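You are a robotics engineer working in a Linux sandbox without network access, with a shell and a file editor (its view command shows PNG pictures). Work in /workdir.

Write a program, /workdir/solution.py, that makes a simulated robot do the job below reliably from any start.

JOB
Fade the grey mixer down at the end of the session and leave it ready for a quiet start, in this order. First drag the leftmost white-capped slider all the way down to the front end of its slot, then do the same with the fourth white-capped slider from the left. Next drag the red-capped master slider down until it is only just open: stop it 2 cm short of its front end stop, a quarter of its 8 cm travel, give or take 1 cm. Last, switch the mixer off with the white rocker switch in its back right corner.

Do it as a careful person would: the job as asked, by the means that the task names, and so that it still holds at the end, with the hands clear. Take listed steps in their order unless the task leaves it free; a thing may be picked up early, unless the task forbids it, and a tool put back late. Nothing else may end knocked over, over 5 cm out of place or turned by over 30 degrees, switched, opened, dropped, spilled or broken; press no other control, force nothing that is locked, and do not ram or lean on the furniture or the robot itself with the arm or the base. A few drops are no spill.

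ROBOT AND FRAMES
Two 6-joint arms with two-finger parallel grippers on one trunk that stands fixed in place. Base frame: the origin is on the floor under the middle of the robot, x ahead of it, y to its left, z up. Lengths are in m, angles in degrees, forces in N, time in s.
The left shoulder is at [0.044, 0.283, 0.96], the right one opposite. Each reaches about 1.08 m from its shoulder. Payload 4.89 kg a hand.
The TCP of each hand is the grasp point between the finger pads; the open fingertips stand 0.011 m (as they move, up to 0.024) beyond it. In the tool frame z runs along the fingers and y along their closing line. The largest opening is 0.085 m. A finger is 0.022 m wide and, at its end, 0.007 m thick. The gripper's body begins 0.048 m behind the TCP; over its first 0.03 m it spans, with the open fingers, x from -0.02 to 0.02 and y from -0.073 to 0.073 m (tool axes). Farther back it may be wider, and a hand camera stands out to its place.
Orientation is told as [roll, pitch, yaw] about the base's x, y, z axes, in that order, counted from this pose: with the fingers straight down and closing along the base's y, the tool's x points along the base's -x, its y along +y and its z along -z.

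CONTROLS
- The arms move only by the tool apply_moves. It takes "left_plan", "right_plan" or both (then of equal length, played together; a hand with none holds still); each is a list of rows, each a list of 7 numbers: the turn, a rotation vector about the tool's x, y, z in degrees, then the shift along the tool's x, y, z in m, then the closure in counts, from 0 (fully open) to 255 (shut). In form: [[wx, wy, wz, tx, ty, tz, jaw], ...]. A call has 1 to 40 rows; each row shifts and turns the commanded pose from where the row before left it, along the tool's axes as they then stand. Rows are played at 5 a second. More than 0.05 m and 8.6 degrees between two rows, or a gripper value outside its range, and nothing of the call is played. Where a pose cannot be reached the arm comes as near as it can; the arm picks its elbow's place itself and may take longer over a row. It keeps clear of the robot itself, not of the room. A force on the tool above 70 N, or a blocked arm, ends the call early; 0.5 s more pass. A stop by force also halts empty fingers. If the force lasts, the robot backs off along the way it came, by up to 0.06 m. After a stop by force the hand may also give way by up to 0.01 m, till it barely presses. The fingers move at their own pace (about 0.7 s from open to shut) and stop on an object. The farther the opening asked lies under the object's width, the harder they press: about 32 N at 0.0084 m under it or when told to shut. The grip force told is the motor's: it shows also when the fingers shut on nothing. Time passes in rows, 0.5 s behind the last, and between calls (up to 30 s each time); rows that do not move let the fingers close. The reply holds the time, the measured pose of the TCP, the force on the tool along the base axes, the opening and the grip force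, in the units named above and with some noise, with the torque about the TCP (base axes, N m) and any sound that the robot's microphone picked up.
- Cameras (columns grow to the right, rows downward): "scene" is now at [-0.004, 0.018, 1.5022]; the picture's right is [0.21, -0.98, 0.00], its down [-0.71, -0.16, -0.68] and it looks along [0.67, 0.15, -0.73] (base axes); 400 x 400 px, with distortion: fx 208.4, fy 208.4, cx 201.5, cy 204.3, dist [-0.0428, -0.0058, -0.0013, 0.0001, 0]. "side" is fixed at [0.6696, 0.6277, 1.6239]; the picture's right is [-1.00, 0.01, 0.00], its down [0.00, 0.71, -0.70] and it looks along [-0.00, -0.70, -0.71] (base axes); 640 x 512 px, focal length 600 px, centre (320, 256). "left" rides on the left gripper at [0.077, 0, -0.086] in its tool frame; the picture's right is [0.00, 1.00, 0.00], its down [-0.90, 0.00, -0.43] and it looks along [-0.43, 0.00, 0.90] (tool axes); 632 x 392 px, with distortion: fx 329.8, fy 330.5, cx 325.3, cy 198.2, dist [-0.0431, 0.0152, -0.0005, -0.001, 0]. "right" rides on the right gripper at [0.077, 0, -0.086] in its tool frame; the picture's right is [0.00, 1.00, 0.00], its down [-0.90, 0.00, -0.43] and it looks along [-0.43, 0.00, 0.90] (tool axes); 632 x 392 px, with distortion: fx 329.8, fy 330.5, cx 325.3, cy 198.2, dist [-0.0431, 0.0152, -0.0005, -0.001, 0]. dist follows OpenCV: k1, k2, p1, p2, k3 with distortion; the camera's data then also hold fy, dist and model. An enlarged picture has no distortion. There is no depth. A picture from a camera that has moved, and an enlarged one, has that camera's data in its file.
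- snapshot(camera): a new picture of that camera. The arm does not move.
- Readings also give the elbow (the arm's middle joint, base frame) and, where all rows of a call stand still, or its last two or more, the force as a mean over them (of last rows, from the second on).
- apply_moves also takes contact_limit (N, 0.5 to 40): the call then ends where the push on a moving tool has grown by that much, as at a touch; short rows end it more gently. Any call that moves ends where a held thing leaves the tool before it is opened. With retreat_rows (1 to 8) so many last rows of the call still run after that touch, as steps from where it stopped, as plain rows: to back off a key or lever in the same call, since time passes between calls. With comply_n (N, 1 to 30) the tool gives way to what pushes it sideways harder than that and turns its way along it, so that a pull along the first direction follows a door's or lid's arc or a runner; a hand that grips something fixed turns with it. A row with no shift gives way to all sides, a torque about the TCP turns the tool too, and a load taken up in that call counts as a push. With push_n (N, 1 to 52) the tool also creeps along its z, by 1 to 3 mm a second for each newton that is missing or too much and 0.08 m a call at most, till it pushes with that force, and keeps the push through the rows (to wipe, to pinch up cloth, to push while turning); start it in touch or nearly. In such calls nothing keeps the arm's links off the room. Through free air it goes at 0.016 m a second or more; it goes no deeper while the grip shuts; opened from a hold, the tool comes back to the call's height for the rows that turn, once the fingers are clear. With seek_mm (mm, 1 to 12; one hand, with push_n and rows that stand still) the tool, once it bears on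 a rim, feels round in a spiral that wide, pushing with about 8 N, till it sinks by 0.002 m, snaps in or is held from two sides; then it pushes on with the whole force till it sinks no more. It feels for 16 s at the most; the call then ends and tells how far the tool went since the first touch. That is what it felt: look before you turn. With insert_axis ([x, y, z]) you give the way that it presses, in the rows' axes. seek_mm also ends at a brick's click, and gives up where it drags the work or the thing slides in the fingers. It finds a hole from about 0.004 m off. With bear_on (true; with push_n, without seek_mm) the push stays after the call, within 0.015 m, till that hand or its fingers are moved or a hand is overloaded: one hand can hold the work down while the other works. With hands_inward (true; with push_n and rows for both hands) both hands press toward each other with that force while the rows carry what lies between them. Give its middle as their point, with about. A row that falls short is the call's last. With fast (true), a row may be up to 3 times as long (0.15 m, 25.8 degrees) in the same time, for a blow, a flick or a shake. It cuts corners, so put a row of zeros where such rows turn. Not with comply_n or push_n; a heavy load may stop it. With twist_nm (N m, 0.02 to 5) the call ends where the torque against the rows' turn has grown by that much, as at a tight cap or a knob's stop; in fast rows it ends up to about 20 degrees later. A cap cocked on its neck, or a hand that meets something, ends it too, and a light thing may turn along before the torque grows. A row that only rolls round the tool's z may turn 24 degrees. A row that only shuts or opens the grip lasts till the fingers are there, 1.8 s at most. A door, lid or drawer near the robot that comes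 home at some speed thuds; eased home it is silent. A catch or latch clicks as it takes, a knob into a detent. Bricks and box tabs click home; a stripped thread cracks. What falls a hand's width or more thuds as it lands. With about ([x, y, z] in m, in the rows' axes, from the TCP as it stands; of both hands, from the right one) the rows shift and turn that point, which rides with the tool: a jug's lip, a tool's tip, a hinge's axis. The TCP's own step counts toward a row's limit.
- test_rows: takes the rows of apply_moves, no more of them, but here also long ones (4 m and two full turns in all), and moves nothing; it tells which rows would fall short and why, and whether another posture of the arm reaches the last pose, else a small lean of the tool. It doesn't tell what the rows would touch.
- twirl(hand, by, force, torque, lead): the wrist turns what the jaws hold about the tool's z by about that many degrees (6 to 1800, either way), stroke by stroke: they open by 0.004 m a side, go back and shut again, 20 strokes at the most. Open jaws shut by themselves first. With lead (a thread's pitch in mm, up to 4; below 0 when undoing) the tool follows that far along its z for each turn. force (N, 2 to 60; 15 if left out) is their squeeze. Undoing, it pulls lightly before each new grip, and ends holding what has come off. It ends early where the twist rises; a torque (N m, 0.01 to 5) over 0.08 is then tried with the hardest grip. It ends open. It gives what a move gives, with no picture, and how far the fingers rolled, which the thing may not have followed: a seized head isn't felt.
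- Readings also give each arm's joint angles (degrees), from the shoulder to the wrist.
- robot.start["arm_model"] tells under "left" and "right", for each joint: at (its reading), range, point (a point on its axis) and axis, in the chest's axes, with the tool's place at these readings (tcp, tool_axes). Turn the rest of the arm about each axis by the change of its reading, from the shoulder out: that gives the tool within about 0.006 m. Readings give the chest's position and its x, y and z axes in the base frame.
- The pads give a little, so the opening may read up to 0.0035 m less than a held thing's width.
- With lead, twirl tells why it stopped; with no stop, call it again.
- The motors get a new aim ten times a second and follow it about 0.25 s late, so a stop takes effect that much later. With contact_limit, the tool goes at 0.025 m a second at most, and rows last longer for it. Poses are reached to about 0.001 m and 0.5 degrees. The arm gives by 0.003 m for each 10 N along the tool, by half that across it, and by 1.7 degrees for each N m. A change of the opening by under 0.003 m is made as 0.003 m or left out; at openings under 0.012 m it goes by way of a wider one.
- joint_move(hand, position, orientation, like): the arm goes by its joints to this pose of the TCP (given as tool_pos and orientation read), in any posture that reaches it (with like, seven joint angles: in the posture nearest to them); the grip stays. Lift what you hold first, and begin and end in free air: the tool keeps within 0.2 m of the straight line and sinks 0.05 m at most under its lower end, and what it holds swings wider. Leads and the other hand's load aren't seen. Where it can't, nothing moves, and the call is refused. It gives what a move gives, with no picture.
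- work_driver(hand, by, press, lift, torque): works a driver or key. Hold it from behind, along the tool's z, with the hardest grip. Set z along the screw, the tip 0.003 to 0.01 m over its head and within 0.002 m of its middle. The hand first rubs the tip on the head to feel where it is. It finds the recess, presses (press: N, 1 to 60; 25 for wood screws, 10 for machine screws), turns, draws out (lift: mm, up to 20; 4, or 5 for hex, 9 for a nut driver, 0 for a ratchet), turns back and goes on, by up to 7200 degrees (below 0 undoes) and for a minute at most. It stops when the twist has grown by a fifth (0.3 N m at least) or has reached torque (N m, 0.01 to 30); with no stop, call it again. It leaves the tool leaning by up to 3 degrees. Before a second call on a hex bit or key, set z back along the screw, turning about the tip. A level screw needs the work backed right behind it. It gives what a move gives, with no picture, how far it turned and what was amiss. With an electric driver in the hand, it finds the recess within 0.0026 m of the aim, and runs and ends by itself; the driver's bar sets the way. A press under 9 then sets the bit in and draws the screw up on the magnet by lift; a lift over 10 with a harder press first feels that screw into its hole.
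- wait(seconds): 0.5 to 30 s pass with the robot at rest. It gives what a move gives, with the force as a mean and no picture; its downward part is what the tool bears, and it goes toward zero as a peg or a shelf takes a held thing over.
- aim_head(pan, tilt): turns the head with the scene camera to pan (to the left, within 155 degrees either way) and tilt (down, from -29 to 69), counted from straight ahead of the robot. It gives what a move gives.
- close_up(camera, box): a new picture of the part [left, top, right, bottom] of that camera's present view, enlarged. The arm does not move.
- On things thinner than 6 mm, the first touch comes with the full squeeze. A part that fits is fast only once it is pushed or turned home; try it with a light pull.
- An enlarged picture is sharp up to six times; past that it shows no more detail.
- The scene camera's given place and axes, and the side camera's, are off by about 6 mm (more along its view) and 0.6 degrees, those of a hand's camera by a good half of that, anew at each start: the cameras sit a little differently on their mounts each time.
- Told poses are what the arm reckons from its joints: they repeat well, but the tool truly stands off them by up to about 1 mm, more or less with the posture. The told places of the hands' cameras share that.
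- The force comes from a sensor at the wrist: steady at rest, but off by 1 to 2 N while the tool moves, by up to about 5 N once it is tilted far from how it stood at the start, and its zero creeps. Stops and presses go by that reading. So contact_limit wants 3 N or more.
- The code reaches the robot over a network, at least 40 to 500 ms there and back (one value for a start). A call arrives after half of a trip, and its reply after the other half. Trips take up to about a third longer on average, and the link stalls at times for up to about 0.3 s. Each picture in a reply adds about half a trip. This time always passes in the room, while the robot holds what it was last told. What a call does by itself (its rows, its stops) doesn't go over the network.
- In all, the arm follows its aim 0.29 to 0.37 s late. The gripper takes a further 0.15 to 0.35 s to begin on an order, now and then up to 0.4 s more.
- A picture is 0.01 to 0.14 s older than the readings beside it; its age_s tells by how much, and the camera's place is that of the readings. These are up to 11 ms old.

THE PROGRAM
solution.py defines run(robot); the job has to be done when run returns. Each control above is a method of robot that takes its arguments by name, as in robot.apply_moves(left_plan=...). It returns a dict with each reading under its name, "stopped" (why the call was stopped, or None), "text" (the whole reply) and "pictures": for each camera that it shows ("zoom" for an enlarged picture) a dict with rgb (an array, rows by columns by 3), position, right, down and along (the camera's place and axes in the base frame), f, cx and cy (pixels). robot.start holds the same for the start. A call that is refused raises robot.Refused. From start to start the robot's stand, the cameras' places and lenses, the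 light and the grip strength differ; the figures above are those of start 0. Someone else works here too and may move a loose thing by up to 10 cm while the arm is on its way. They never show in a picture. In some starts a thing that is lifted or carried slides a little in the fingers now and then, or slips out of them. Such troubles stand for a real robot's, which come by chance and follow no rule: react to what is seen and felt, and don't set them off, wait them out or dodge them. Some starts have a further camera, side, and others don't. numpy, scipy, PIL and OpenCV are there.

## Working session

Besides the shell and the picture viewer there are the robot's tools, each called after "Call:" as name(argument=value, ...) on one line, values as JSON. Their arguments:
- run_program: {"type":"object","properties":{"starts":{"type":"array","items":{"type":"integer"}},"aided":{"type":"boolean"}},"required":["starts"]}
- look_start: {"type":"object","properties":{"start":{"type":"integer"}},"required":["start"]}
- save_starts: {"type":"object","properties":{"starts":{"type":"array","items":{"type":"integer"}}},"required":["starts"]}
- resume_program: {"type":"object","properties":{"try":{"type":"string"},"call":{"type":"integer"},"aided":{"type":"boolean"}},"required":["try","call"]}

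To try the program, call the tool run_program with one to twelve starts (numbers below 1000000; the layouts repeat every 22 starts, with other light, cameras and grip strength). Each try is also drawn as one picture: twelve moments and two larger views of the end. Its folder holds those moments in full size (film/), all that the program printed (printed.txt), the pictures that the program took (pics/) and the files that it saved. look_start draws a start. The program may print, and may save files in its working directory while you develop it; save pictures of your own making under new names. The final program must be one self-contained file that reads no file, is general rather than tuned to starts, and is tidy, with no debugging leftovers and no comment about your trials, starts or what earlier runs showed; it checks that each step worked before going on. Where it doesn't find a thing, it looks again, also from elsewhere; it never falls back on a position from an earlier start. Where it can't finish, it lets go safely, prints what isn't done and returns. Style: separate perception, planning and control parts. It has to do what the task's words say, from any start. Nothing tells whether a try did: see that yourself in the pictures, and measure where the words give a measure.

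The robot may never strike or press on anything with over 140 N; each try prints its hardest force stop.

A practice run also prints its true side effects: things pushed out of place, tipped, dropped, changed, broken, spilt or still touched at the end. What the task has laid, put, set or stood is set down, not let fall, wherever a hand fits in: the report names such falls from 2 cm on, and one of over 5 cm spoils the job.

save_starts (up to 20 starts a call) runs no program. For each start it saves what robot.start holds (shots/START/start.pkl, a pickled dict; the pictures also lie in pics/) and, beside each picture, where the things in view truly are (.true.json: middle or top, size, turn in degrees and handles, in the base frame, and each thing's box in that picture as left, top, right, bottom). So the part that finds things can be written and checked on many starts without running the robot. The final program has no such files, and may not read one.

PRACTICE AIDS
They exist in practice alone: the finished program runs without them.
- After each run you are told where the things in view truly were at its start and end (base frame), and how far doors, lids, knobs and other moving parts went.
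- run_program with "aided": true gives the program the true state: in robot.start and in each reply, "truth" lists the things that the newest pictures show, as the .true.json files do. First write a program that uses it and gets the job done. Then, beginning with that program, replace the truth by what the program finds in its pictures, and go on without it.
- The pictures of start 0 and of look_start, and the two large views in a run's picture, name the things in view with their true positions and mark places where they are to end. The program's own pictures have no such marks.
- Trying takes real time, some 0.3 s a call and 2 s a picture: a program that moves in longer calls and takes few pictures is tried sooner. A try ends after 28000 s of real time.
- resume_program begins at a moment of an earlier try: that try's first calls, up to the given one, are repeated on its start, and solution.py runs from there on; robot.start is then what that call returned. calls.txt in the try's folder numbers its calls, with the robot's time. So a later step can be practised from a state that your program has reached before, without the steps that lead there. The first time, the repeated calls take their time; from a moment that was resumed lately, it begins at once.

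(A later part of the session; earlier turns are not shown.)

View /workdir/runs/009_start20/film.png

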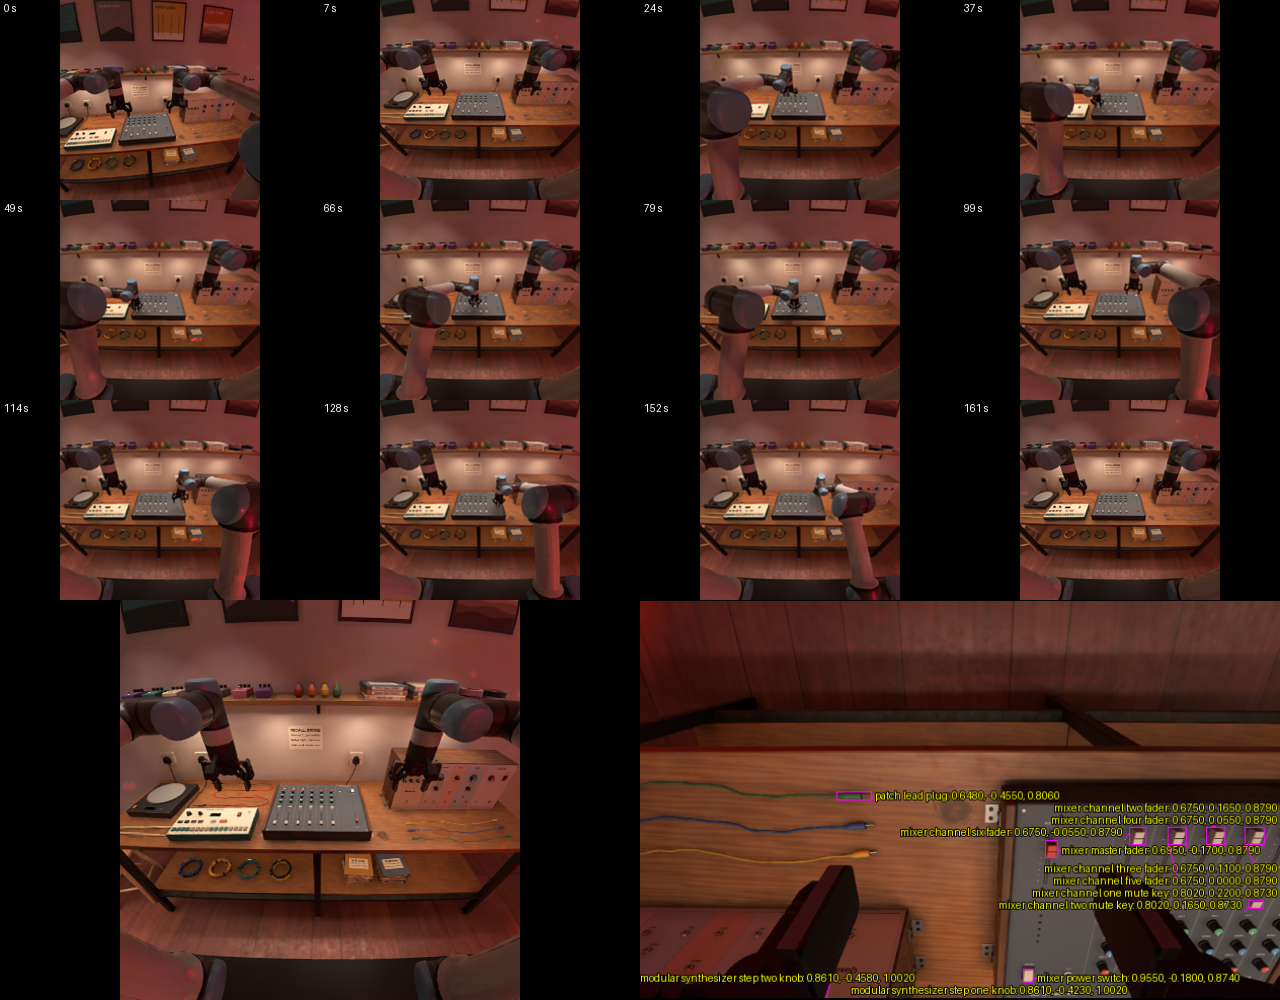

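Call:
run_program(starts=[101,202,303,404,505,606,707,808,909,1010,1111,1212])

```text
start 101: the program ran to its end; ended at 156 s after 78 calls; force stops 0; side effects: none; picture: runs/010_start101/film.png
truly, at the start (base frame, m): mixer channel one fader middle [0.735, 0.17, 0.879], slid to 0.06 (shut 0.0, open 0.08); mixer channel four fader middle [0.74, 0.005, 0.879], slid to 0.065 (shut 0.0, open 0.08); mixer master fader middle [0.75, -0.22, 0.879], slid to 0.075 (shut 0.0, open 0.08); mixer power switch middle [0.955, -0.23, 0.874], turned to 7.0 degrees (shut -7.0, open 7.0); mixer channel two fader middle [0.675, 0.115, 0.879], slid to 0.0 (shut 0.0, open 0.08); mixer channel three fader middle [0.675, 0.06, 0.879], slid to 0.0 (shut 0.0, open 0.08); mixer channel six fader middle [0.675, -0.105, 0.879], slid to 0.0 (shut 0.0, open 0.08); mixer channel five fader middle [0.675, -0.05, 0.879], slid to 0.0 (shut 0.0, open 0.08); drum machine step sixteen key middle [0.66, 0.311, 0.852], slid to -0.0 (shut 0.0, open 0.003); mixer channel two mute key middle [0.802, 0.115, 0.873], slid to -0.0 (shut 0.0, open 0.003); mixer channel one mute key middle [0.802, 0.17, 0.873], slid to -0.0 (shut 0.0, open 0.003); mixer channel three mute key middle [0.802, 0.06, 0.873], slid to -0.0 (shut 0.0, open 0.003); drum machine step fifteen key middle [0.66, 0.335, 0.852], slid to -0.0 (shut 0.0, open 0.003); mixer channel four mute key middle [0.802, 0.005, 0.873], slid to -0.0 (shut 0.0, open 0.003); drum machine step fourteen key middle [0.659, 0.358, 0.852], slid to -0.0 (shut 0.0, open 0.003); mixer channel two bass knob middle [0.845, 0.115, 0.879], turned to 135.0 degrees (shut 0.0, open 270.0)
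truly, at the end (base frame, m): mixer channel one fader middle [0.675, 0.17, 0.879], slid to -0.0 (shut 0.0, open 0.08); mixer channel four fader middle [0.675, 0.005, 0.879], slid to -0.0 (shut 0.0, open 0.08); mixer master fader middle [0.696, -0.22, 0.879], slid to 0.0207 (shut 0.0, open 0.08); mixer power switch middle [0.955, -0.23, 0.874], turned to -7.0 degrees (shut -7.0, open 7.0); drum machine step sixteen key middle [0.66, 0.311, 0.852], slid to -0.0 (shut 0.0, open 0.003); drum machine step fifteen key middle [0.66, 0.335, 0.852], slid to -0.0 (shut 0.0, open 0.003); drum machine step fourteen key middle [0.659, 0.358, 0.852], slid to -0.0 (shut 0.0, open 0.003); drum machine step thirteen key middle [0.658, 0.381, 0.852], slid to -0.0 (shut 0.0, open 0.003); mixer channel two fader middle [0.675, 0.115, 0.879], slid to 0.0 (shut 0.0, open 0.08); drum machine step twelve key middle [0.657, 0.405, 0.852], slid to -0.0 (shut 0.0, open 0.003); mixer channel six fader middle [0.675, -0.105, 0.879], slid to 0.0 (shut 0.0, open 0.08); mixer channel three fader middle [0.675, 0.06, 0.879], slid to 0.0 (shut 0.0, open 0.08); drum machine step nine key middle [0.655, 0.475, 0.852], slid to -0.0 (shut 0.0, open 0.003); mixer channel five fader middle [0.675, -0.05, 0.879], slid to 0.0 (shut 0.0, open 0.08); drum machine start key middle [0.71, 0.439, 0.852], slid to -0.0 (shut 0.0, open 0.003); drum machine step eight key middle [0.654, 0.499, 0.852], slid to -0.0 (shut 0.0, open 0.003)
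truly, parts that move: mixer channel one fader slides from 0 (shut) to 80 (open) mm: 60 at the start, -0 to 60 on the way, -0 at the end; mixer channel four fader slides from 0 (shut) to 80 (open) mm: 65 at the start, -0 to 65.1 on the way, -0 at the end; mixer master fader slides from 0 (shut) to 80 (open) mm: 75 at the start, 20.7 to 75 on the way, 20.7 at the end; mixer power switch turns from -7 (shut) to 7 (open) degrees: 7 at the start, -7 to 7 on the way, -7 at the end; mixer channel two fader slides from 0 (shut) to 80 (open) mm: 0 at the start, 0 to 0 on the way, 0 at the end; mixer channel three fader slides from 0 (shut) to 80 (open) mm: 0 at the start, 0 to 0 on the way, 0 at the end; mixer channel six fader slides from 0 (shut) to 80 (open) mm: 0 at the start, 0 to 0 on the way, 0 at the end; mixer channel five fader slides from 0 (shut) to 80 (open) mm: 0 at the start, 0 to 0 on the way, 0 at the end
Done: close slider 1; its stop was felt, and it is seen 0.5 mm from it.
Done: close slider 4; its stop was felt, and it is seen 0.9 mm from it.
Done: set the master; it is seen 21.0 mm from its front stop.
Done: switch the mixer off; its lamp has gone out.

start 202: the program ran to its end; ended at 141 s after 79 calls; force stops 0; side effects: none; picture: runs/010_start202/film.png
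truly, at the start (base frame, m): mixer channel one fader middle [0.735, 0.17, 0.879], slid to 0.06 (shut 0.0, open 0.08); mixer channel four fader middle [0.74, 0.005, 0.879], slid to 0.065 (shut 0.0, open 0.08); mixer master fader middle [0.75, -0.22, 0.879], slid to 0.075 (shut 0.0, open 0.08); mixer power switch middle [0.955, -0.23, 0.874], turned to 7.0 degrees (shut -7.0, open 7.0); mixer channel two fader middle [0.675, 0.115, 0.879], slid to 0.0 (shut 0.0, open 0.08); mixer channel three fader middle [0.675, 0.06, 0.879], slid to 0.0 (shut 0.0, open 0.08); drum machine step sixteen key middle [0.66, 0.311, 0.852], slid to -0.0 (shut 0.0, open 0.003); drum machine step fifteen key middle [0.66, 0.335, 0.852], slid to -0.0 (shut 0.0, open 0.003); drum machine step fourteen key middle [0.659, 0.358, 0.852], slid to -0.0 (shut 0.0, open 0.003); mixer channel one mute key middle [0.802, 0.17, 0.873], slid to -0.0 (shut 0.0, open 0.003); drum machine step thirteen key middle [0.658, 0.381, 0.852], slid to -0.0 (shut 0.0, open 0.003); mixer channel six fader middle [0.675, -0.105, 0.879], slid to 0.0 (shut 0.0, open 0.08); mixer channel two mute key middle [0.802, 0.115, 0.873], slid to -0.0 (shut 0.0, open 0.003); mixer channel five fader middle [0.675, -0.05, 0.879], slid to 0.0 (shut 0.0, open 0.08); drum machine step twelve key middle [0.657, 0.405, 0.852], slid to -0.0 (shut 0.0, open 0.003); mixer channel three mute key middle [0.802, 0.06, 0.873], slid to -0.0 (shut 0.0, open 0.003)
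truly, at the end (base frame, m): mixer channel one fader middle [0.675, 0.17, 0.879], slid to -0.0 (shut 0.0, open 0.08); mixer channel four fader middle [0.675, 0.005, 0.879], slid to 0.0 (shut 0.0, open 0.08); mixer master fader middle [0.695, -0.22, 0.879], slid to 0.0204 (shut 0.0, open 0.08); mixer power switch middle [0.955, -0.23, 0.874], turned to -7.0 degrees (shut -7.0, open 7.0); drum machine step sixteen key middle [0.66, 0.311, 0.852], slid to -0.0 (shut 0.0, open 0.003); drum machine step fifteen key middle [0.66, 0.335, 0.852], slid to -0.0 (shut 0.0, open 0.003); drum machine step fourteen key middle [0.659, 0.358, 0.852], slid to -0.0 (shut 0.0, open 0.003); mixer channel two fader middle [0.675, 0.115, 0.879], slid to 0.0 (shut 0.0, open 0.08); mixer channel six fader middle [0.675, -0.105, 0.879], slid to 0.0 (shut 0.0, open 0.08); mixer channel three fader middle [0.675, 0.06, 0.879], slid to 0.0 (shut 0.0, open 0.08); mixer channel five fader middle [0.675, -0.05, 0.879], slid to 0.0 (shut 0.0, open 0.08); drum machine start key middle [0.71, 0.439, 0.852], slid to -0.0 (shut 0.0, open 0.003); modular synthesizer step one knob middle [0.861, -0.473, 1.002], turned to 30.0 degrees (shut 0.0, open 270.0); mixer channel one mute key middle [0.802, 0.17, 0.873], slid to -0.0 (shut 0.0, open 0.003); modular synthesizer step two knob middle [0.861, -0.508, 1.002], turned to 80.0 degrees (shut 0.0, open 270.0); mixer channel two mute key middle [0.802, 0.115, 0.873], slid to -0.0 (shut 0.0, open 0.003)
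truly, parts that move: mixer channel one fader slides from 0 (shut) to 80 (open) mm: 60 at the start, -0 to 60.1 on the way, -0 at the end; mixer channel four fader slides from 0 (shut) to 80 (open) mm: 65 at the start, 0 to 65 on the way, 0 at the end; mixer master fader slides from 0 (shut) to 80 (open) mm: 75 at the start, 20.4 to 75.1 on the way, 20.4 at the end; mixer power switch turns from -7 (shut) to 7 (open) degrees: 7 at the start, -7 to 7 on the way, -7 at the end; mixer channel two fader slides from 0 (shut) to 80 (open) mm: 0 at the start, 0 to 0 on the way, 0 at the end; mixer channel three fader slides from 0 (shut) to 80 (open) mm: 0 at the start, 0 to 0 on the way, 0 at the end; drum machine step sixteen key slides from 0 (shut) to 3 (open) mm: -0 at the start, -0 to -0 on the way, -0 at the end; drum machine step fifteen key slides from 0 (shut) to 3 (open) mm: -0 at the start, -0 to -0 on the way, -0 at the end
Done: close slider 1; its stop was felt, and it is seen 0.9 mm from it.
Done: close slider 4; its stop was felt, and it is seen 0.6 mm from it.
Done: set the master; it is seen 21.5 mm from its front stop.
Done: switch the mixer off; its lamp has gone out.

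start 303: the program ran to its end; ended at 147 s after 80 calls; force stops 0; side effects: none; picture: runs/010_start303/film.png
truly, at the start (base frame, m): mixer channel one fader middle [0.735, 0.17, 0.879], slid to 0.06 (shut 0.0, open 0.08); mixer channel four fader middle [0.74, 0.005, 0.879], slid to 0.065 (shut 0.0, open 0.08); mixer master fader middle [0.75, -0.22, 0.879], slid to 0.075 (shut 0.0, open 0.08); mixer power switch middle [0.955, -0.23, 0.874], turned to 7.0 degrees (shut -7.0, open 7.0); mixer channel two fader middle [0.675, 0.115, 0.879], slid to 0.0 (shut 0.0, open 0.08); mixer channel three fader middle [0.675, 0.06, 0.879], slid to 0.0 (shut 0.0, open 0.08); drum machine step sixteen key middle [0.66, 0.311, 0.852], slid to -0.0 (shut 0.0, open 0.003); drum machine step fifteen key middle [0.66, 0.335, 0.852], slid to -0.0 (shut 0.0, open 0.003); drum machine step fourteen key middle [0.659, 0.358, 0.852], slid to -0.0 (shut 0.0, open 0.003); drum machine step thirteen key middle [0.658, 0.381, 0.852], slid to -0.0 (shut 0.0, open 0.003); drum machine step twelve key middle [0.657, 0.405, 0.852], slid to -0.0 (shut 0.0, open 0.003); mixer channel one mute key middle [0.802, 0.17, 0.873], slid to -0.0 (shut 0.0, open 0.003); drum machine step eleven key middle [0.656, 0.428, 0.852], slid to -0.0 (shut 0.0, open 0.003); mixer channel five fader middle [0.675, -0.05, 0.879], slid to 0.0 (shut 0.0, open 0.08); mixer channel two mute key middle [0.802, 0.115, 0.873], slid to -0.0 (shut 0.0, open 0.003); mixer channel six fader middle [0.675, -0.105, 0.879], slid to 0.0 (shut 0.0, open 0.08)
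truly, at the end (base frame, m): mixer channel one fader middle [0.675, 0.17, 0.879], slid to -0.0 (shut 0.0, open 0.08); mixer channel four fader middle [0.675, 0.005, 0.879], slid to -0.0 (shut 0.0, open 0.08); mixer master fader middle [0.696, -0.22, 0.879], slid to 0.0206 (shut 0.0, open 0.08); mixer power switch middle [0.955, -0.23, 0.874], turned to -7.0 degrees (shut -7.0, open 7.0); drum machine step sixteen key middle [0.66, 0.311, 0.852], slid to -0.0 (shut 0.0, open 0.003); drum machine step fifteen key middle [0.66, 0.335, 0.852], slid to -0.0 (shut 0.0, open 0.003); drum machine step fourteen key middle [0.659, 0.358, 0.852], slid to -0.0 (shut 0.0, open 0.003); drum machine step thirteen key middle [0.658, 0.381, 0.852], slid to -0.0 (shut 0.0, open 0.003); drum machine step twelve key middle [0.657, 0.405, 0.852], slid to -0.0 (shut 0.0, open 0.003); mixer channel two fader middle [0.675, 0.115, 0.879], slid to 0.0 (shut 0.0, open 0.08); mixer channel six fader middle [0.675, -0.105, 0.879], slid to 0.0 (shut 0.0, open 0.08); drum machine step eleven key middle [0.656, 0.428, 0.852], slid to -0.0 (shut 0.0, open 0.003); drum machine step ten key middle [0.655, 0.452, 0.852], slid to -0.0 (shut 0.0, open 0.003); mixer channel three fader middle [0.675, 0.06, 0.879], slid to 0.0 (shut 0.0, open 0.08); drum machine step nine key middle [0.655, 0.475, 0.852], slid to -0.0 (shut 0.0, open 0.003); mixer channel five fader middle [0.675, -0.05, 0.879], slid to 0.0 (shut 0.0, open 0.08)
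truly, parts that move: mixer channel one fader slides from 0 (shut) to 80 (open) mm: 60 at the start, -0 to 60.1 on the way, -0 at the end; mixer channel four fader slides from 0 (shut) to 80 (open) mm: 65 at the start, -0 to 65.2 on the way, -0 at the end; mixer master fader slides from 0 (shut) to 80 (open) mm: 75 at the start, 20.6 to 75.3 on the way, 20.6 at the end; mixer power switch turns from -7 (shut) to 7 (open) degrees: 7 at the start, -7 to 7 on the way, -7 at the end; mixer channel two fader slides from 0 (shut) to 80 (open) mm: 0 at the start, 0 to 0 on the way, 0 at the end; mixer channel three fader slides from 0 (shut) to 80 (open) mm: 0 at the start, 0 to 0 on the way, 0 at the end; drum machine step sixteen key slides from 0 (shut) to 3 (open) mm: -0 at the start, -0 to -0 on the way, -0 at the end; drum machine step fifteen key slides from 0 (shut) to 3 (open) mm: -0 at the start, -0 to -0 on the way, -0 at the end
Done: close slider 1; its stop was felt, and it is seen 1.1 mm from it.
Done: close slider 4; its stop was felt, and it is seen 0.7 mm from it.
Done: set the master; it is seen 21.5 mm from its front stop.
Done: switch the mixer off; its lamp has gone out.

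start 404: the program ran to its end; ended at 163 s after 79 calls; force stops 0; side effects: none; picture: runs/010_start404/film.png
truly, at the start (base frame, m): mixer channel one fader middle [0.735, 0.22, 0.879], slid to 0.06 (shut 0.0, open 0.08); mixer channel four fader middle [0.74, 0.055, 0.879], slid to 0.065 (shut 0.0, open 0.08); mixer master fader middle [0.75, -0.17, 0.879], slid to 0.075 (shut 0.0, open 0.08); mixer power switch middle [0.955, -0.18, 0.874], turned to 7.0 degrees (shut -7.0, open 7.0); mixer channel two fader middle [0.675, 0.165, 0.879], slid to 0.0 (shut 0.0, open 0.08); mixer channel three fader middle [0.675, 0.11, 0.879], slid to 0.0 (shut 0.0, open 0.08); drum machine step sixteen key middle [0.66, 0.361, 0.852], slid to -0.0 (shut 0.0, open 0.003); drum machine step fifteen key middle [0.66, 0.385, 0.852], slid to -0.0 (shut 0.0, open 0.003); drum machine step fourteen key middle [0.659, 0.408, 0.852], slid to -0.0 (shut 0.0, open 0.003); drum machine step thirteen key middle [0.658, 0.431, 0.852], slid to -0.0 (shut 0.0, open 0.003); drum machine step twelve key middle [0.657, 0.455, 0.852], slid to -0.0 (shut 0.0, open 0.003); mixer channel five fader middle [0.675, 0.0, 0.879], slid to 0.0 (shut 0.0, open 0.08); mixer channel one mute key middle [0.802, 0.22, 0.873], slid to -0.0 (shut 0.0, open 0.003); drum machine step eleven key middle [0.656, 0.478, 0.852], slid to -0.0 (shut 0.0, open 0.003); mixer channel two mute key middle [0.802, 0.165, 0.873], slid to -0.0 (shut 0.0, open 0.003); drum machine step ten key middle [0.655, 0.502, 0.852], slid to -0.0 (shut 0.0, open 0.003)
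truly, at the end (base frame, m): mixer channel one fader middle [0.675, 0.22, 0.879], slid to -0.0 (shut 0.0, open 0.08); mixer channel four fader middle [0.675, 0.055, 0.879], slid to 0.0 (shut 0.0, open 0.08); mixer master fader middle [0.696, -0.17, 0.879], slid to 0.0207 (shut 0.0, open 0.08); mixer power switch middle [0.955, -0.18, 0.874], turned to -7.0 degrees (shut -7.0, open 7.0); mixer channel two fader middle [0.675, 0.165, 0.879], slid to 0.0 (shut 0.0, open 0.08); drum machine step sixteen key middle [0.66, 0.361, 0.852], slid to -0.0 (shut 0.0, open 0.003); drum machine step fifteen key middle [0.66, 0.385, 0.852], slid to -0.0 (shut 0.0, open 0.003); mixer channel three fader middle [0.675, 0.11, 0.879], slid to 0.0 (shut 0.0, open 0.08); drum machine step fourteen key middle [0.659, 0.408, 0.852], slid to -0.0 (shut 0.0, open 0.003); drum machine step thirteen key middle [0.658, 0.431, 0.852], slid to -0.0 (shut 0.0, open 0.003); drum machine step twelve key middle [0.657, 0.455, 0.852], slid to -0.0 (shut 0.0, open 0.003); mixer channel six fader middle [0.675, -0.055, 0.879], slid to 0.0 (shut 0.0, open 0.08); drum machine step eleven key middle [0.656, 0.478, 0.852], slid to -0.0 (shut 0.0, open 0.003); modular synthesizer step one knob middle [0.861, -0.423, 1.002], turned to 30.0 degrees (shut 0.0, open 270.0); drum machine step ten key middle [0.655, 0.502, 0.852], slid to -0.0 (shut 0.0, open 0.003); mixer channel one mute key middle [0.802, 0.22, 0.873], slid to -0.0 (shut 0.0, open 0.003)
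truly, parts that move: mixer channel one fader slides from 0 (shut) to 80 (open) mm: 60 at the start, -0 to 60 on the way, -0 at the end; mixer channel four fader slides from 0 (shut) to 80 (open) mm: 65 at the start, -0 to 65 on the way, 0 at the end; mixer master fader slides from 0 (shut) to 80 (open) mm: 75 at the start, 20.7 to 75 on the way, 20.7 at the end; mixer power switch turns from -7 (shut) to 7 (open) degrees: 7 at the start, -7 to 7 on the way, -7 at the end; mixer channel two fader slides from 0 (shut) to 80 (open) mm: 0 at the start, 0 to 0 on the way, 0 at the end; mixer channel three fader slides from 0 (shut) to 80 (open) mm: 0 at the start, 0 to 0 on the way, 0 at the end; drum machine step sixteen key slides from 0 (shut) to 3 (open) mm: -0 at the start, -0 to -0 on the way, -0 at the end; drum machine step fifteen key slides from 0 (shut) to 3 (open) mm: -0 at the start, -0 to -0 on the way, -0 at the end
Done: close slider 1; its stop was felt, and it is seen 0.3 mm from it.
Done: close slider 4; its stop was felt, and it is seen -0.4 mm from it.
Done: set the master; it is seen 21.5 mm from its front stop.
Done: switch the mixer off; its lamp has gone out.

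start 505: the program ran to its end; ended at 146 s after 79 calls; force stops 0; side effects: none; picture: runs/010_start505/film.png
truly, at the start (base frame, m): mixer channel one fader middle [0.735, 0.22, 0.879], slid to 0.06 (shut 0.0, open 0.08); mixer channel four fader middle [0.74, 0.055, 0.879], slid to 0.065 (shut 0.0, open 0.08); mixer master fader middle [0.75, -0.17, 0.879], slid to 0.075 (shut 0.0, open 0.08); mixer power switch middle [0.955, -0.18, 0.874], turned to 7.0 degrees (shut -7.0, open 7.0); modular synthesizer step one knob middle [0.861, -0.423, 1.002], turned to 30.0 degrees (shut 0.0, open 270.0); modular synthesizer step two knob middle [0.861, -0.458, 1.002], turned to 80.0 degrees (shut 0.0, open 270.0); modular synthesizer step three knob middle [0.861, -0.493, 1.002], turned to 130.0 degrees (shut 0.0, open 270.0); mixer channel six fader middle [0.675, -0.055, 0.879], slid to 0.0 (shut 0.0, open 0.08); patch lead plug middle [0.648, -0.455, 0.806], turned -124.0 degrees; modular synthesizer step four knob middle [0.861, -0.528, 1.002], turned to 180.0 degrees (shut 0.0, open 270.0); patch lead plug middle [0.7, -0.455, 0.806], turned -121.0 degrees; mixer channel two fader middle [0.675, 0.165, 0.879], slid to 0.0 (shut 0.0, open 0.08); patch lead plug middle [0.752, -0.456, 0.806], turned -101.0 degrees; mixer channel five fader middle [0.675, 0.0, 0.879], slid to 0.0 (shut 0.0, open 0.08); mixer channel three fader middle [0.675, 0.11, 0.879], slid to 0.0 (shut 0.0, open 0.08); mixer channel six mute key middle [0.802, -0.055, 0.873], slid to -0.0 (shut 0.0, open 0.003)
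truly, at the end (base frame, m): mixer channel one fader middle [0.675, 0.22, 0.879], slid to -0.0 (shut 0.0, open 0.08); mixer channel four fader middle [0.675, 0.055, 0.879], slid to -0.0 (shut 0.0, open 0.08); mixer master fader middle [0.695, -0.17, 0.879], slid to 0.0203 (shut 0.0, open 0.08); mixer power switch middle [0.955, -0.18, 0.874], turned to -7.0 degrees (shut -7.0, open 7.0); mixer channel two fader middle [0.675, 0.165, 0.879], slid to 0.0 (shut 0.0, open 0.08); drum machine step sixteen key middle [0.66, 0.361, 0.852], slid to -0.0 (shut 0.0, open 0.003); mixer channel three fader middle [0.675, 0.11, 0.879], slid to 0.0 (shut 0.0, open 0.08); mixer channel six fader middle [0.675, -0.055, 0.879], slid to 0.0 (shut 0.0, open 0.08); modular synthesizer step one knob middle [0.861, -0.423, 1.002], turned to 30.0 degrees (shut 0.0, open 270.0); mixer channel one mute key middle [0.802, 0.22, 0.873], slid to -0.0 (shut 0.0, open 0.003); modular synthesizer step two knob middle [0.861, -0.458, 1.002], turned to 80.0 degrees (shut 0.0, open 270.0); mixer channel two mute key middle [0.802, 0.165, 0.873], slid to -0.0 (shut 0.0, open 0.003); patch lead plug middle [0.648, -0.455, 0.806], turned -124.0 degrees; modular synthesizer step three knob middle [0.861, -0.493, 1.002], turned to 130.0 degrees (shut 0.0, open 270.0); mixer channel five fader middle [0.675, 0.0, 0.879], slid to 0.0 (shut 0.0, open 0.08); mixer channel one bass knob middle [0.845, 0.22, 0.879], turned to 135.0 degrees (shut 0.0, open 270.0)
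truly, parts that move: mixer channel one fader slides from 0 (shut) to 80 (open) mm: 60 at the start, -0 to 60 on the way, -0 at the end; mixer channel four fader slides from 0 (shut) to 80 (open) mm: 65 at the start, -0 to 65.1 on the way, -0 at the end; mixer master fader slides from 0 (shut) to 80 (open) mm: 75 at the start, 20.3 to 75 on the way, 20.3 at the end; mixer power switch turns from -7 (shut) to 7 (open) degrees: 7 at the start, -7 to 7 on the way, -7 at the end; modular synthesizer step one knob turns from 0 (shut) to 270 (open) degrees: 30 at the start, 30 to 30 on the way, 30 at the end; modular synthesizer step two knob turns from 0 (shut) to 270 (open) degrees: 80 at the start, 80 to 80 on the way, 80 at the end; modular synthesizer step three knob turns from 0 (shut) to 270 (open) degrees: 130 at the start, 130 to 130 on the way, 130 at the end; mixer channel six fader slides from 0 (shut) to 80 (open) mm: 0 at the start, 0 to 0 on the way, 0 at the end
Done: close slider 1; its stop was felt, and it is seen 0.5 mm from it.
Done: close slider 4; its stop was felt, and it is seen 1.0 mm from it.
Done: set the master; it is seen 21.0 mm from its front stop.
Done: switch the mixer off; its lamp has gone out.

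start 606: the program ran to its end; ended at 132 s after 78 calls; force stops 0; side effects: none; picture: runs/010_start606/film.png
truly, at the start (base frame, m): mixer channel one fader middle [0.735, 0.27, 0.879], slid to 0.06 (shut 0.0, open 0.08); mixer channel four fader middle [0.74, 0.105, 0.879], slid to 0.065 (shut 0.0, open 0.08); mixer master fader middle [0.75, -0.12, 0.879], slid to 0.075 (shut 0.0, open 0.08); mixer power switch middle [0.955, -0.13, 0.874], turned to 7.0 degrees (shut -7.0, open 7.0); mixer channel six fader middle [0.675, -0.005, 0.879], slid to 0.0 (shut 0.0, open 0.08); mixer channel five fader middle [0.675, 0.05, 0.879], slid to 0.0 (shut 0.0, open 0.08); mixer channel three fader middle [0.675, 0.16, 0.879], slid to 0.0 (shut 0.0, open 0.08); mixer channel two fader middle [0.675, 0.215, 0.879], slid to 0.0 (shut 0.0, open 0.08); modular synthesizer step one knob middle [0.861, -0.373, 1.002], turned to 30.0 degrees (shut 0.0, open 270.0); mixer channel six mute key middle [0.802, -0.005, 0.873], slid to -0.0 (shut 0.0, open 0.003)
truly, at the end (base frame, m): mixer channel one fader middle [0.675, 0.27, 0.879], slid to -0.0 (shut 0.0, open 0.08); mixer channel four fader middle [0.675, 0.105, 0.879], slid to -0.0 (shut 0.0, open 0.08); mixer master fader middle [0.694, -0.12, 0.879], slid to 0.019 (shut 0.0, open 0.08); mixer power switch middle [0.955, -0.13, 0.874], turned to -7.0 degrees (shut -7.0, open 7.0); mixer channel two fader middle [0.675, 0.215, 0.879], slid to 0.0 (shut 0.0, open 0.08); mixer channel three fader middle [0.675, 0.16, 0.879], slid to 0.0 (shut 0.0, open 0.08); drum machine step sixteen key middle [0.66, 0.411, 0.852], slid to -0.0 (shut 0.0, open 0.003); drum machine step fifteen key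 middle [0.66, 0.435, 0.852], slid to -0.0 (shut 0.0, open 0.003); modular synthesizer step one knob middle [0.861, -0.373, 1.002], turned to 30.0 degrees (shut 0.0, open 270.0); drum machine step fourteen key middle [0.659, 0.458, 0.852], slid to -0.0 (shut 0.0, open 0.003); modular synthesizer step two knob middle [0.861, -0.408, 1.002], turned to 80.0 degrees (shut 0.0, open 270.0); drum machine step thirteen key middle [0.658, 0.481, 0.852], slid to -0.0 (shut 0.0, open 0.003); mixer channel five fader middle [0.675, 0.05, 0.879], slid to 0.0 (shut 0.0, open 0.08); patch lead plug middle [0.648, -0.405, 0.806], turned -124.0 degrees; mixer channel one mute key middle [0.802, 0.27, 0.873], slid to -0.0 (shut 0.0, open 0.003); modular synthesizer step three knob middle [0.861, -0.443, 1.002], turned to 130.0 degrees (shut 0.0, open 270.0)
truly, parts that move: mixer channel one fader slides from 0 (shut) to 80 (open) mm: 60 at the start, -0 to 60 on the way, -0 at the end; mixer channel four fader slides from 0 (shut) to 80 (open) mm: 65 at the start, -0 to 65 on the way, -0 at the end; mixer master fader slides from 0 (shut) to 80 (open) mm: 75 at the start, 18.9 to 75.2 on the way, 19 at the end; mixer power switch turns from -7 (shut) to 7 (open) degrees: 7 at the start, -7 to 7 on the way, -7 at the end; mixer channel six fader slides from 0 (shut) to 80 (open) mm: 0 at the start, 0 to 0 on the way, 0 at the end; mixer channel five fader slides from 0 (shut) to 80 (open) mm: 0 at the start, 0 to 0 on the way, 0 at the end; mixer channel three fader slides from 0 (shut) to 80 (open) mm: 0 at the start, 0 to 0 on the way, 0 at the end; mixer channel two fader slides from 0 (shut) to 80 (open) mm: 0 at the start, 0 to 0 on the way, 0 at the end
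Done: close slider 1; its stop was felt, and it is seen 0.8 mm from it.
Done: close slider 4; its stop was felt, and it is seen 0.4 mm from it.
Done: set the master; it is seen 19.5 mm from its front stop.
Done: switch the mixer off; its lamp has gone out.

start 707: the program ran to its end; ended at 138 s after 78 calls; force stops 0; side effects: none; picture: runs/010_start707/film.png
truly, at the start (base frame, m): mixer channel one fader middle [0.735, 0.27, 0.879], slid to 0.06 (shut 0.0, open 0.08); mixer channel four fader middle [0.74, 0.105, 0.879], slid to 0.065 (shut 0.0, open 0.08); mixer master fader middle [0.75, -0.12, 0.879], slid to 0.075 (shut 0.0, open 0.08); mixer power switch middle [0.955, -0.13, 0.874], turned to 7.0 degrees (shut -7.0, open 7.0); mixer channel six fader middle [0.675, -0.005, 0.879], slid to 0.0 (shut 0.0, open 0.08); mixer channel five fader middle [0.675, 0.05, 0.879], slid to 0.0 (shut 0.0, open 0.08); mixer channel two fader middle [0.675, 0.215, 0.879], slid to 0.0 (shut 0.0, open 0.08); mixer channel three fader middle [0.675, 0.16, 0.879], slid to 0.0 (shut 0.0, open 0.08); modular synthesizer step one knob middle [0.861, -0.373, 1.002], turned to 30.0 degrees (shut 0.0, open 270.0); drum machine step sixteen key middle [0.66, 0.411, 0.852], slid to -0.0 (shut 0.0, open 0.003); drum machine step fifteen key middle [0.66, 0.435, 0.852], slid to -0.0 (shut 0.0, open 0.003); mixer channel six mute key middle [0.802, -0.005, 0.873], slid to -0.0 (shut 0.0, open 0.003); drum machine step fourteen key middle [0.659, 0.458, 0.852], slid to -0.0 (shut 0.0, open 0.003)
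truly, at the end (base frame, m): mixer channel one fader middle [0.675, 0.27, 0.879], slid to -0.0 (shut 0.0, open 0.08); mixer channel four fader middle [0.675, 0.105, 0.879], slid to -0.0 (shut 0.0, open 0.08); mixer master fader middle [0.695, -0.12, 0.879], slid to 0.0201 (shut 0.0, open 0.08); mixer power switch middle [0.955, -0.13, 0.874], turned to -7.0 degrees (shut -7.0, open 7.0); mixer channel two fader middle [0.675, 0.215, 0.879], slid to 0.0 (shut 0.0, open 0.08); mixer channel three fader middle [0.675, 0.16, 0.879], slid to 0.0 (shut 0.0, open 0.08); drum machine step sixteen key middle [0.66, 0.411, 0.852], slid to -0.0 (shut 0.0, open 0.003); drum machine step fifteen key middle [0.66, 0.435, 0.852], slid to -0.0 (shut 0.0, open 0.003); modular synthesizer step one knob middle [0.861, -0.373, 1.002], turned to 30.0 degrees (shut 0.0, open 270.0); drum machine step fourteen key middle [0.659, 0.458, 0.852], slid to -0.0 (shut 0.0, open 0.003); modular synthesizer step two knob middle [0.861, -0.408, 1.002], turned to 80.0 degrees (shut 0.0, open 270.0); mixer channel five fader middle [0.675, 0.05, 0.879], slid to 0.0 (shut 0.0, open 0.08); drum machine step thirteen key middle [0.658, 0.481, 0.852], slid to -0.0 (shut 0.0, open 0.003); patch lead plug middle [0.648, -0.405, 0.806], turned -124.0 degrees; mixer channel one mute key middle [0.802, 0.27, 0.873], slid to -0.0 (shut 0.0, open 0.003); modular synthesizer step three knob middle [0.861, -0.443, 1.002], turned to 130.0 degrees (shut 0.0, open 270.0)
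truly, parts that move: mixer channel one fader slides from 0 (shut) to 80 (open) mm: 60 at the start, -0 to 60 on the way, -0 at the end; mixer channel four fader slides from 0 (shut) to 80 (open) mm: 65 at the start, -0 to 65 on the way, -0 at the end; mixer master fader slides from 0 (shut) to 80 (open) mm: 75 at the start, 20.1 to 75 on the way, 20.1 at the end; mixer power switch turns from -7 (shut) to 7 (open) degrees: 7 at the start, -7 to 7 on the way, -7 at the end; mixer channel six fader slides from 0 (shut) to 80 (open) mm: 0 at the start, 0 to 0 on the way, 0 at the end; mixer channel five fader slides from 0 (shut) to 80 (open) mm: 0 at the start, 0 to 0 on the way, 0 at the end; mixer channel two fader slides from 0 (shut) to 80 (open) mm: 0 at the start, 0 to 0 on the way, 0 at the end; mixer channel three fader slides from 0 (shut) to 80 (open) mm: 0 at the start, 0 to 0 on the way, 0 at the end
Done: close slider 1; its stop was felt, and it is seen 1.2 mm from it.
Done: close slider 4; its stop was felt, and it is seen 1.0 mm from it.
Done: set the master; it is seen 21.0 mm from its front stop.
Done: switch the mixer off; its lamp has gone out.

start 808: the program ran to its end; ended at 137 s after 79 calls; force stops 0; side effects: none; picture: runs/010_start808/film.png
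truly, at the start (base frame, m): mixer channel one fader middle [0.735, 0.22, 0.879], slid to 0.06 (shut 0.0, open 0.08); mixer channel four fader middle [0.74, 0.055, 0.879], slid to 0.065 (shut 0.0, open 0.08); mixer master fader middle [0.75, -0.17, 0.879], slid to 0.075 (shut 0.0, open 0.08); mixer power switch middle [0.955, -0.18, 0.874], turned to 7.0 degrees (shut -7.0, open 7.0); mixer channel two fader middle [0.675, 0.165, 0.879], slid to 0.0 (shut 0.0, open 0.08); mixer channel three fader middle [0.675, 0.11, 0.879], slid to 0.0 (shut 0.0, open 0.08); mixer channel five fader middle [0.675, 0.0, 0.879], slid to 0.0 (shut 0.0, open 0.08); drum machine step sixteen key middle [0.66, 0.361, 0.852], slid to -0.0 (shut 0.0, open 0.003); drum machine step fifteen key middle [0.66, 0.385, 0.852], slid to -0.0 (shut 0.0, open 0.003); mixer channel two mute key middle [0.802, 0.165, 0.873], slid to -0.0 (shut 0.0, open 0.003); mixer channel one mute key middle [0.802, 0.22, 0.873], slid to -0.0 (shut 0.0, open 0.003); mixer channel six fader middle [0.675, -0.055, 0.879], slid to 0.0 (shut 0.0, open 0.08); drum machine step fourteen key middle [0.659, 0.408, 0.852], slid to -0.0 (shut 0.0, open 0.003); mixer channel three mute key middle [0.802, 0.11, 0.873], slid to -0.0 (shut 0.0, open 0.003); drum machine step thirteen key middle [0.658, 0.431, 0.852], slid to -0.0 (shut 0.0, open 0.003); mixer channel four mute key middle [0.802, 0.055, 0.873], slid to -0.0 (shut 0.0, open 0.003)
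truly, at the end (base frame, m): mixer channel one fader middle [0.675, 0.22, 0.879], slid to -0.0 (shut 0.0, open 0.08); mixer channel four fader middle [0.675, 0.055, 0.879], slid to -0.0 (shut 0.0, open 0.08); mixer master fader middle [0.694, -0.17, 0.879], slid to 0.0187 (shut 0.0, open 0.08); mixer power switch middle [0.955, -0.18, 0.874], turned to -7.0 degrees (shut -7.0, open 7.0); mixer channel two fader middle [0.675, 0.165, 0.879], slid to 0.0 (shut 0.0, open 0.08); drum machine step sixteen key middle [0.66, 0.361, 0.852], slid to -0.0 (shut 0.0, open 0.003); drum machine step fifteen key middle [0.66, 0.385, 0.852], slid to -0.0 (shut 0.0, open 0.003); mixer channel three fader middle [0.675, 0.11, 0.879], slid to 0.0 (shut 0.0, open 0.08); drum machine step fourteen key middle [0.659, 0.408, 0.852], slid to -0.0 (shut 0.0, open 0.003); drum machine step thirteen key middle [0.658, 0.431, 0.852], slid to -0.0 (shut 0.0, open 0.003); drum machine step twelve key middle [0.657, 0.455, 0.852], slid to -0.0 (shut 0.0, open 0.003); mixer channel six fader middle [0.675, -0.055, 0.879], slid to 0.0 (shut 0.0, open 0.08); drum machine step eleven key middle [0.656, 0.478, 0.852], slid to -0.0 (shut 0.0, open 0.003); modular synthesizer step one knob middle [0.861, -0.423, 1.002], turned to 30.0 degrees (shut 0.0, open 270.0); drum machine step ten key middle [0.655, 0.502, 0.852], slid to -0.0 (shut 0.0, open 0.003); mixer channel one mute key middle [0.802, 0.22, 0.873], slid to -0.0 (shut 0.0, open 0.003)
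truly, parts that move: mixer channel one fader slides from 0 (shut) to 80 (open) mm: 60 at the start, -0 to 60 on the way, -0 at the end; mixer channel four fader slides from 0 (shut) to 80 (open) mm: 65 at the start, -0 to 65 on the way, -0 at the end; mixer master fader slides from 0 (shut) to 80 (open) mm: 75 at the start, 18.7 to 75 on the way, 18.7 at the end; mixer power switch turns from -7 (shut) to 7 (open) degrees: 7 at the start, -7 to 7 on the way, -7 at the end; mixer channel two fader slides from 0 (shut) to 80 (open) mm: 0 at the start, 0 to 0 on the way, 0 at the end; mixer channel three fader slides from 0 (shut) to 80 (open) mm: 0 at the start, 0 to 0 on the way, 0 at the end; mixer channel five fader slides from 0 (shut) to 80 (open) mm: 0 at the start, 0 to 0 on the way, 0 at the end; drum machine step sixteen key slides from 0 (shut) to 3 (open) mm: -0 at the start, -0 to -0 on the way, -0 at the end
Done: close slider 1; its stop was felt, and it is seen 0.2 mm from it.
Done: close slider 4; its stop was felt, and it is seen 0.3 mm from it.
Done: set the master; it is seen 19.5 mm from its front stop.
Done: switch the mixer off; its lamp has gone out.

start 909: the program ran to its end; ended at 136 s after 80 calls; force stops 0; side effects: none; picture: runs/010_start909/film.png
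truly, at the start (base frame, m): mixer channel one fader middle [0.735, 0.17, 0.879], slid to 0.06 (shut 0.0, open 0.08); mixer channel four fader middle [0.74, 0.005, 0.879], slid to 0.065 (shut 0.0, open 0.08); mixer master fader middle [0.75, -0.22, 0.879], slid to 0.075 (shut 0.0, open 0.08); mixer power switch middle [0.955, -0.23, 0.874], turned to 7.0 degrees (shut -7.0, open 7.0); mixer channel two fader middle [0.675, 0.115, 0.879], slid to 0.0 (shut 0.0, open 0.08); mixer channel three fader middle [0.675, 0.06, 0.879], slid to 0.0 (shut 0.0, open 0.08); mixer channel five fader middle [0.675, -0.05, 0.879], slid to 0.0 (shut 0.0, open 0.08); drum machine step sixteen key middle [0.66, 0.311, 0.852], slid to -0.0 (shut 0.0, open 0.003); mixer channel six fader middle [0.675, -0.105, 0.879], slid to 0.0 (shut 0.0, open 0.08); drum machine step fifteen key middle [0.66, 0.335, 0.852], slid to -0.0 (shut 0.0, open 0.003); mixer channel one mute key middle [0.802, 0.17, 0.873], slid to -0.0 (shut 0.0, open 0.003); mixer channel two mute key middle [0.802, 0.115, 0.873], slid to -0.0 (shut 0.0, open 0.003); drum machine step fourteen key middle [0.659, 0.358, 0.852], slid to -0.0 (shut 0.0, open 0.003); mixer channel three mute key middle [0.802, 0.06, 0.873], slid to -0.0 (shut 0.0, open 0.003); drum machine step thirteen key middle [0.658, 0.381, 0.852], slid to -0.0 (shut 0.0, open 0.003); mixer channel four mute key middle [0.802, 0.005, 0.873], slid to -0.0 (shut 0.0, open 0.003)
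truly, at the end (base frame, m): mixer channel one fader middle [0.675, 0.17, 0.879], slid to 0.0 (shut 0.0, open 0.08); mixer channel four fader middle [0.675, 0.005, 0.879], slid to -0.0 (shut 0.0, open 0.08); mixer master fader middle [0.694, -0.22, 0.879], slid to 0.0191 (shut 0.0, open 0.08); mixer power switch middle [0.955, -0.23, 0.874], turned to -7.0 degrees (shut -7.0, open 7.0); drum machine step sixteen key middle [0.66, 0.311, 0.852], slid to -0.0 (shut 0.0, open 0.003); drum machine step fifteen key middle [0.66, 0.335, 0.852], slid to -0.0 (shut 0.0, open 0.003); drum machine step fourteen key middle [0.659, 0.358, 0.852], slid to -0.0 (shut 0.0, open 0.003); drum machine step thirteen key middle [0.658, 0.381, 0.852], slid to -0.0 (shut 0.0, open 0.003); drum machine step twelve key middle [0.657, 0.405, 0.852], slid to -0.0 (shut 0.0, open 0.003); mixer channel two fader middle [0.675, 0.115, 0.879], slid to 0.0 (shut 0.0, open 0.08); mixer channel six fader middle [0.675, -0.105, 0.879], slid to 0.0 (shut 0.0, open 0.08); drum machine step eleven key middle [0.656, 0.428, 0.852], slid to -0.0 (shut 0.0, open 0.003); drum machine step ten key middle [0.655, 0.452, 0.852], slid to -0.0 (shut 0.0, open 0.003); mixer channel three fader middle [0.675, 0.06, 0.879], slid to 0.0 (shut 0.0, open 0.08); drum machine step nine key middle [0.655, 0.475, 0.852], slid to -0.0 (shut 0.0, open 0.003); mixer channel five fader middle [0.675, -0.05, 0.879], slid to 0.0 (shut 0.0, open 0.08)
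truly, parts that move: mixer channel one fader slides from 0 (shut) to 80 (open) mm: 60 at the start, -0 to 60 on the way, 0 at the end; mixer channel four fader slides from 0 (shut) to 80 (open) mm: 65 at the start, 0 to 65 on the way, -0 at the end; mixer master fader slides from 0 (shut) to 80 (open) mm: 75 at the start, 19.1 to 75.1 on the way, 19.1 at the end; mixer power switch turns from -7 (shut) to 7 (open) degrees: 7 at the start, -7 to 7 on the way, -7 at the end; mixer channel two fader slides from 0 (shut) to 80 (open) mm: 0 at the start, 0 to 0 on the way, 0 at the end; mixer channel three fader slides from 0 (shut) to 80 (open) mm: 0 at the start, 0 to 0 on the way, 0 at the end; mixer channel five fader slides from 0 (shut) to 80 (open) mm: 0 at the start, 0 to 0 on the way, 0 at the end; drum machine step sixteen key slides from 0 (shut) to 3 (open) mm: -0 at the start, -0 to -0 on the way, -0 at the end
Done: close slider 1; its stop was felt, and it is seen 0.4 mm from it.
Done: close slider 4; its stop was felt, and it is seen -0.2 mm from it.
Done: set the master; it is seen 20.0 mm from its front stop.
Done: switch the mixer off; its lamp has gone out.

start 1010: the program ran to its end; ended at 151 s after 78 calls; force stops 0; side effects: none; picture: runs/010_start1010/film.png
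truly, at the start (base frame, m): mixer channel one fader middle [0.735, 0.22, 0.879], slid to 0.06 (shut 0.0, open 0.08); mixer channel four fader middle [0.74, 0.055, 0.879], slid to 0.065 (shut 0.0, open 0.08); mixer master fader middle [0.75, -0.17, 0.879], slid to 0.075 (shut 0.0, open 0.08); mixer power switch middle [0.955, -0.18, 0.874], turned to 7.0 degrees (shut -7.0, open 7.0); mixer channel two fader middle [0.675, 0.165, 0.879], slid to 0.0 (shut 0.0, open 0.08); mixer channel three fader middle [0.675, 0.11, 0.879], slid to 0.0 (shut 0.0, open 0.08); drum machine step sixteen key middle [0.66, 0.361, 0.852], slid to -0.0 (shut 0.0, open 0.003); drum machine step fifteen key middle [0.66, 0.385, 0.852], slid to -0.0 (shut 0.0, open 0.003); mixer channel six fader middle [0.675, -0.055, 0.879], slid to 0.0 (shut 0.0, open 0.08); drum machine step fourteen key middle [0.659, 0.408, 0.852], slid to -0.0 (shut 0.0, open 0.003); drum machine step thirteen key middle [0.658, 0.431, 0.852], slid to -0.0 (shut 0.0, open 0.003); mixer channel one mute key middle [0.802, 0.22, 0.873], slid to -0.0 (shut 0.0, open 0.003); drum machine step twelve key middle [0.657, 0.455, 0.852], slid to -0.0 (shut 0.0, open 0.003); mixer channel five fader middle [0.675, 0.0, 0.879], slid to 0.0 (shut 0.0, open 0.08); mixer channel two mute key middle [0.802, 0.165, 0.873], slid to -0.0 (shut 0.0, open 0.003); drum machine step eleven key middle [0.656, 0.478, 0.852], slid to -0.0 (shut 0.0, open 0.003)
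truly, at the end (base frame, m): mixer channel one fader middle [0.675, 0.22, 0.879], slid to -0.0 (shut 0.0, open 0.08); mixer channel four fader middle [0.675, 0.055, 0.879], slid to -0.0 (shut 0.0, open 0.08); mixer master fader middle [0.695, -0.17, 0.879], slid to 0.0203 (shut 0.0, open 0.08); mixer power switch middle [0.955, -0.18, 0.874], turned to -7.0 degrees (shut -7.0, open 7.0); mixer channel two fader middle [0.675, 0.165, 0.879], slid to 0.0 (shut 0.0, open 0.08); mixer channel three fader middle [0.675, 0.11, 0.879], slid to 0.0 (shut 0.0, open 0.08); mixer channel six fader middle [0.675, -0.055, 0.879], slid to 0.0 (shut 0.0, open 0.08); modular synthesizer step one knob middle [0.861, -0.423, 1.002], turned to 30.0 degrees (shut 0.0, open 270.0); mixer channel one mute key middle [0.802, 0.22, 0.873], slid to -0.0 (shut 0.0, open 0.003); modular synthesizer step two knob middle [0.861, -0.458, 1.002], turned to 80.0 degrees (shut 0.0, open 270.0); mixer channel two mute key middle [0.802, 0.165, 0.873], slid to -0.0 (shut 0.0, open 0.003); drum machine start key middle [0.71, 0.489, 0.852], slid to -0.0 (shut 0.0, open 0.003); patch lead plug middle [0.648, -0.455, 0.806], turned -124.0 degrees; mixer channel five fader middle [0.675, 0.0, 0.879], slid to 0.0 (shut 0.0, open 0.08); modular synthesizer step three knob middle [0.861, -0.493, 1.002], turned to 130.0 degrees (shut 0.0, open 270.0); mixer channel one bass knob middle [0.845, 0.22, 0.879], turned to 135.0 degrees (shut 0.0, open 270.0)
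truly, parts that move: mixer channel one fader slides from 0 (shut) to 80 (open) mm: 60 at the start, 0 to 60 on the way, -0 at the end; mixer channel four fader slides from 0 (shut) to 80 (open) mm: 65 at the start, -0 to 65 on the way, -0 at the end; mixer master fader slides from 0 (shut) to 80 (open) mm: 75 at the start, 20.3 to 75.1 on the way, 20.3 at the end; mixer power switch turns from -7 (shut) to 7 (open) degrees: 7 at the start, -7 to 7 on the way, -7 at the end; mixer channel two fader slides from 0 (shut) to 80 (open) mm: 0 at the start, 0 to 0 on the way, 0 at the end; mixer channel three fader slides from 0 (shut) to 80 (open) mm: 0 at the start, 0 to 0 on the way, 0 at the end; drum machine step sixteen key slides from 0 (shut) to 3 (open) mm: -0 at the start, -0 to -0 on the way, -0 at the end; drum machine step fifteen key slides from 0 (shut) to 3 (open) mm: -0 at the start, -0 to -0 on the way, -0 at the end
Done: close slider 1; its stop was felt, and it is seen 1.1 mm from it.
Done: close slider 4; its stop was felt, and it is seen 0.7 mm from it.
Done: set the master; it is seen 21.0 mm from its front stop.
Done: switch the mixer off; its lamp has gone out.

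start 1111: the program ran to its end; ended at 128 s after 78 calls; force stops 0; side effects: none; picture: runs/010_start1111/film.png
truly, at the start (base frame, m): mixer channel one fader middle [0.735, 0.22, 0.879], slid to 0.06 (shut 0.0, open 0.08); mixer channel four fader middle [0.74, 0.055, 0.879], slid to 0.065 (shut 0.0, open 0.08); mixer master fader middle [0.75, -0.17, 0.879], slid to 0.075 (shut 0.0, open 0.08); mixer power switch middle [0.955, -0.18, 0.874], turned to 7.0 degrees (shut -7.0, open 7.0); mixer channel two fader middle [0.675, 0.165, 0.879], slid to 0.0 (shut 0.0, open 0.08); drum machine step sixteen key middle [0.66, 0.361, 0.852], slid to -0.0 (shut 0.0, open 0.003); drum machine step fifteen key middle [0.66, 0.385, 0.852], slid to -0.0 (shut 0.0, open 0.003); mixer channel three fader middle [0.675, 0.11, 0.879], slid to 0.0 (shut 0.0, open 0.08); drum machine step fourteen key middle [0.659, 0.408, 0.852], slid to -0.0 (shut 0.0, open 0.003); drum machine step thirteen key middle [0.658, 0.431, 0.852], slid to -0.0 (shut 0.0, open 0.003); mixer channel one mute key middle [0.802, 0.22, 0.873], slid to -0.0 (shut 0.0, open 0.003); drum machine step twelve key middle [0.657, 0.455, 0.852], slid to -0.0 (shut 0.0, open 0.003); mixer channel two mute key middle [0.802, 0.165, 0.873], slid to -0.0 (shut 0.0, open 0.003); drum machine step eleven key middle [0.656, 0.478, 0.852], slid to -0.0 (shut 0.0, open 0.003); drum machine power switch middle [0.764, 0.426, 0.854], turned to -7.0 degrees (shut -7.0, open 7.0); mixer channel one bass knob middle [0.845, 0.22, 0.879], turned to 135.0 degrees (shut 0.0, open 270.0)
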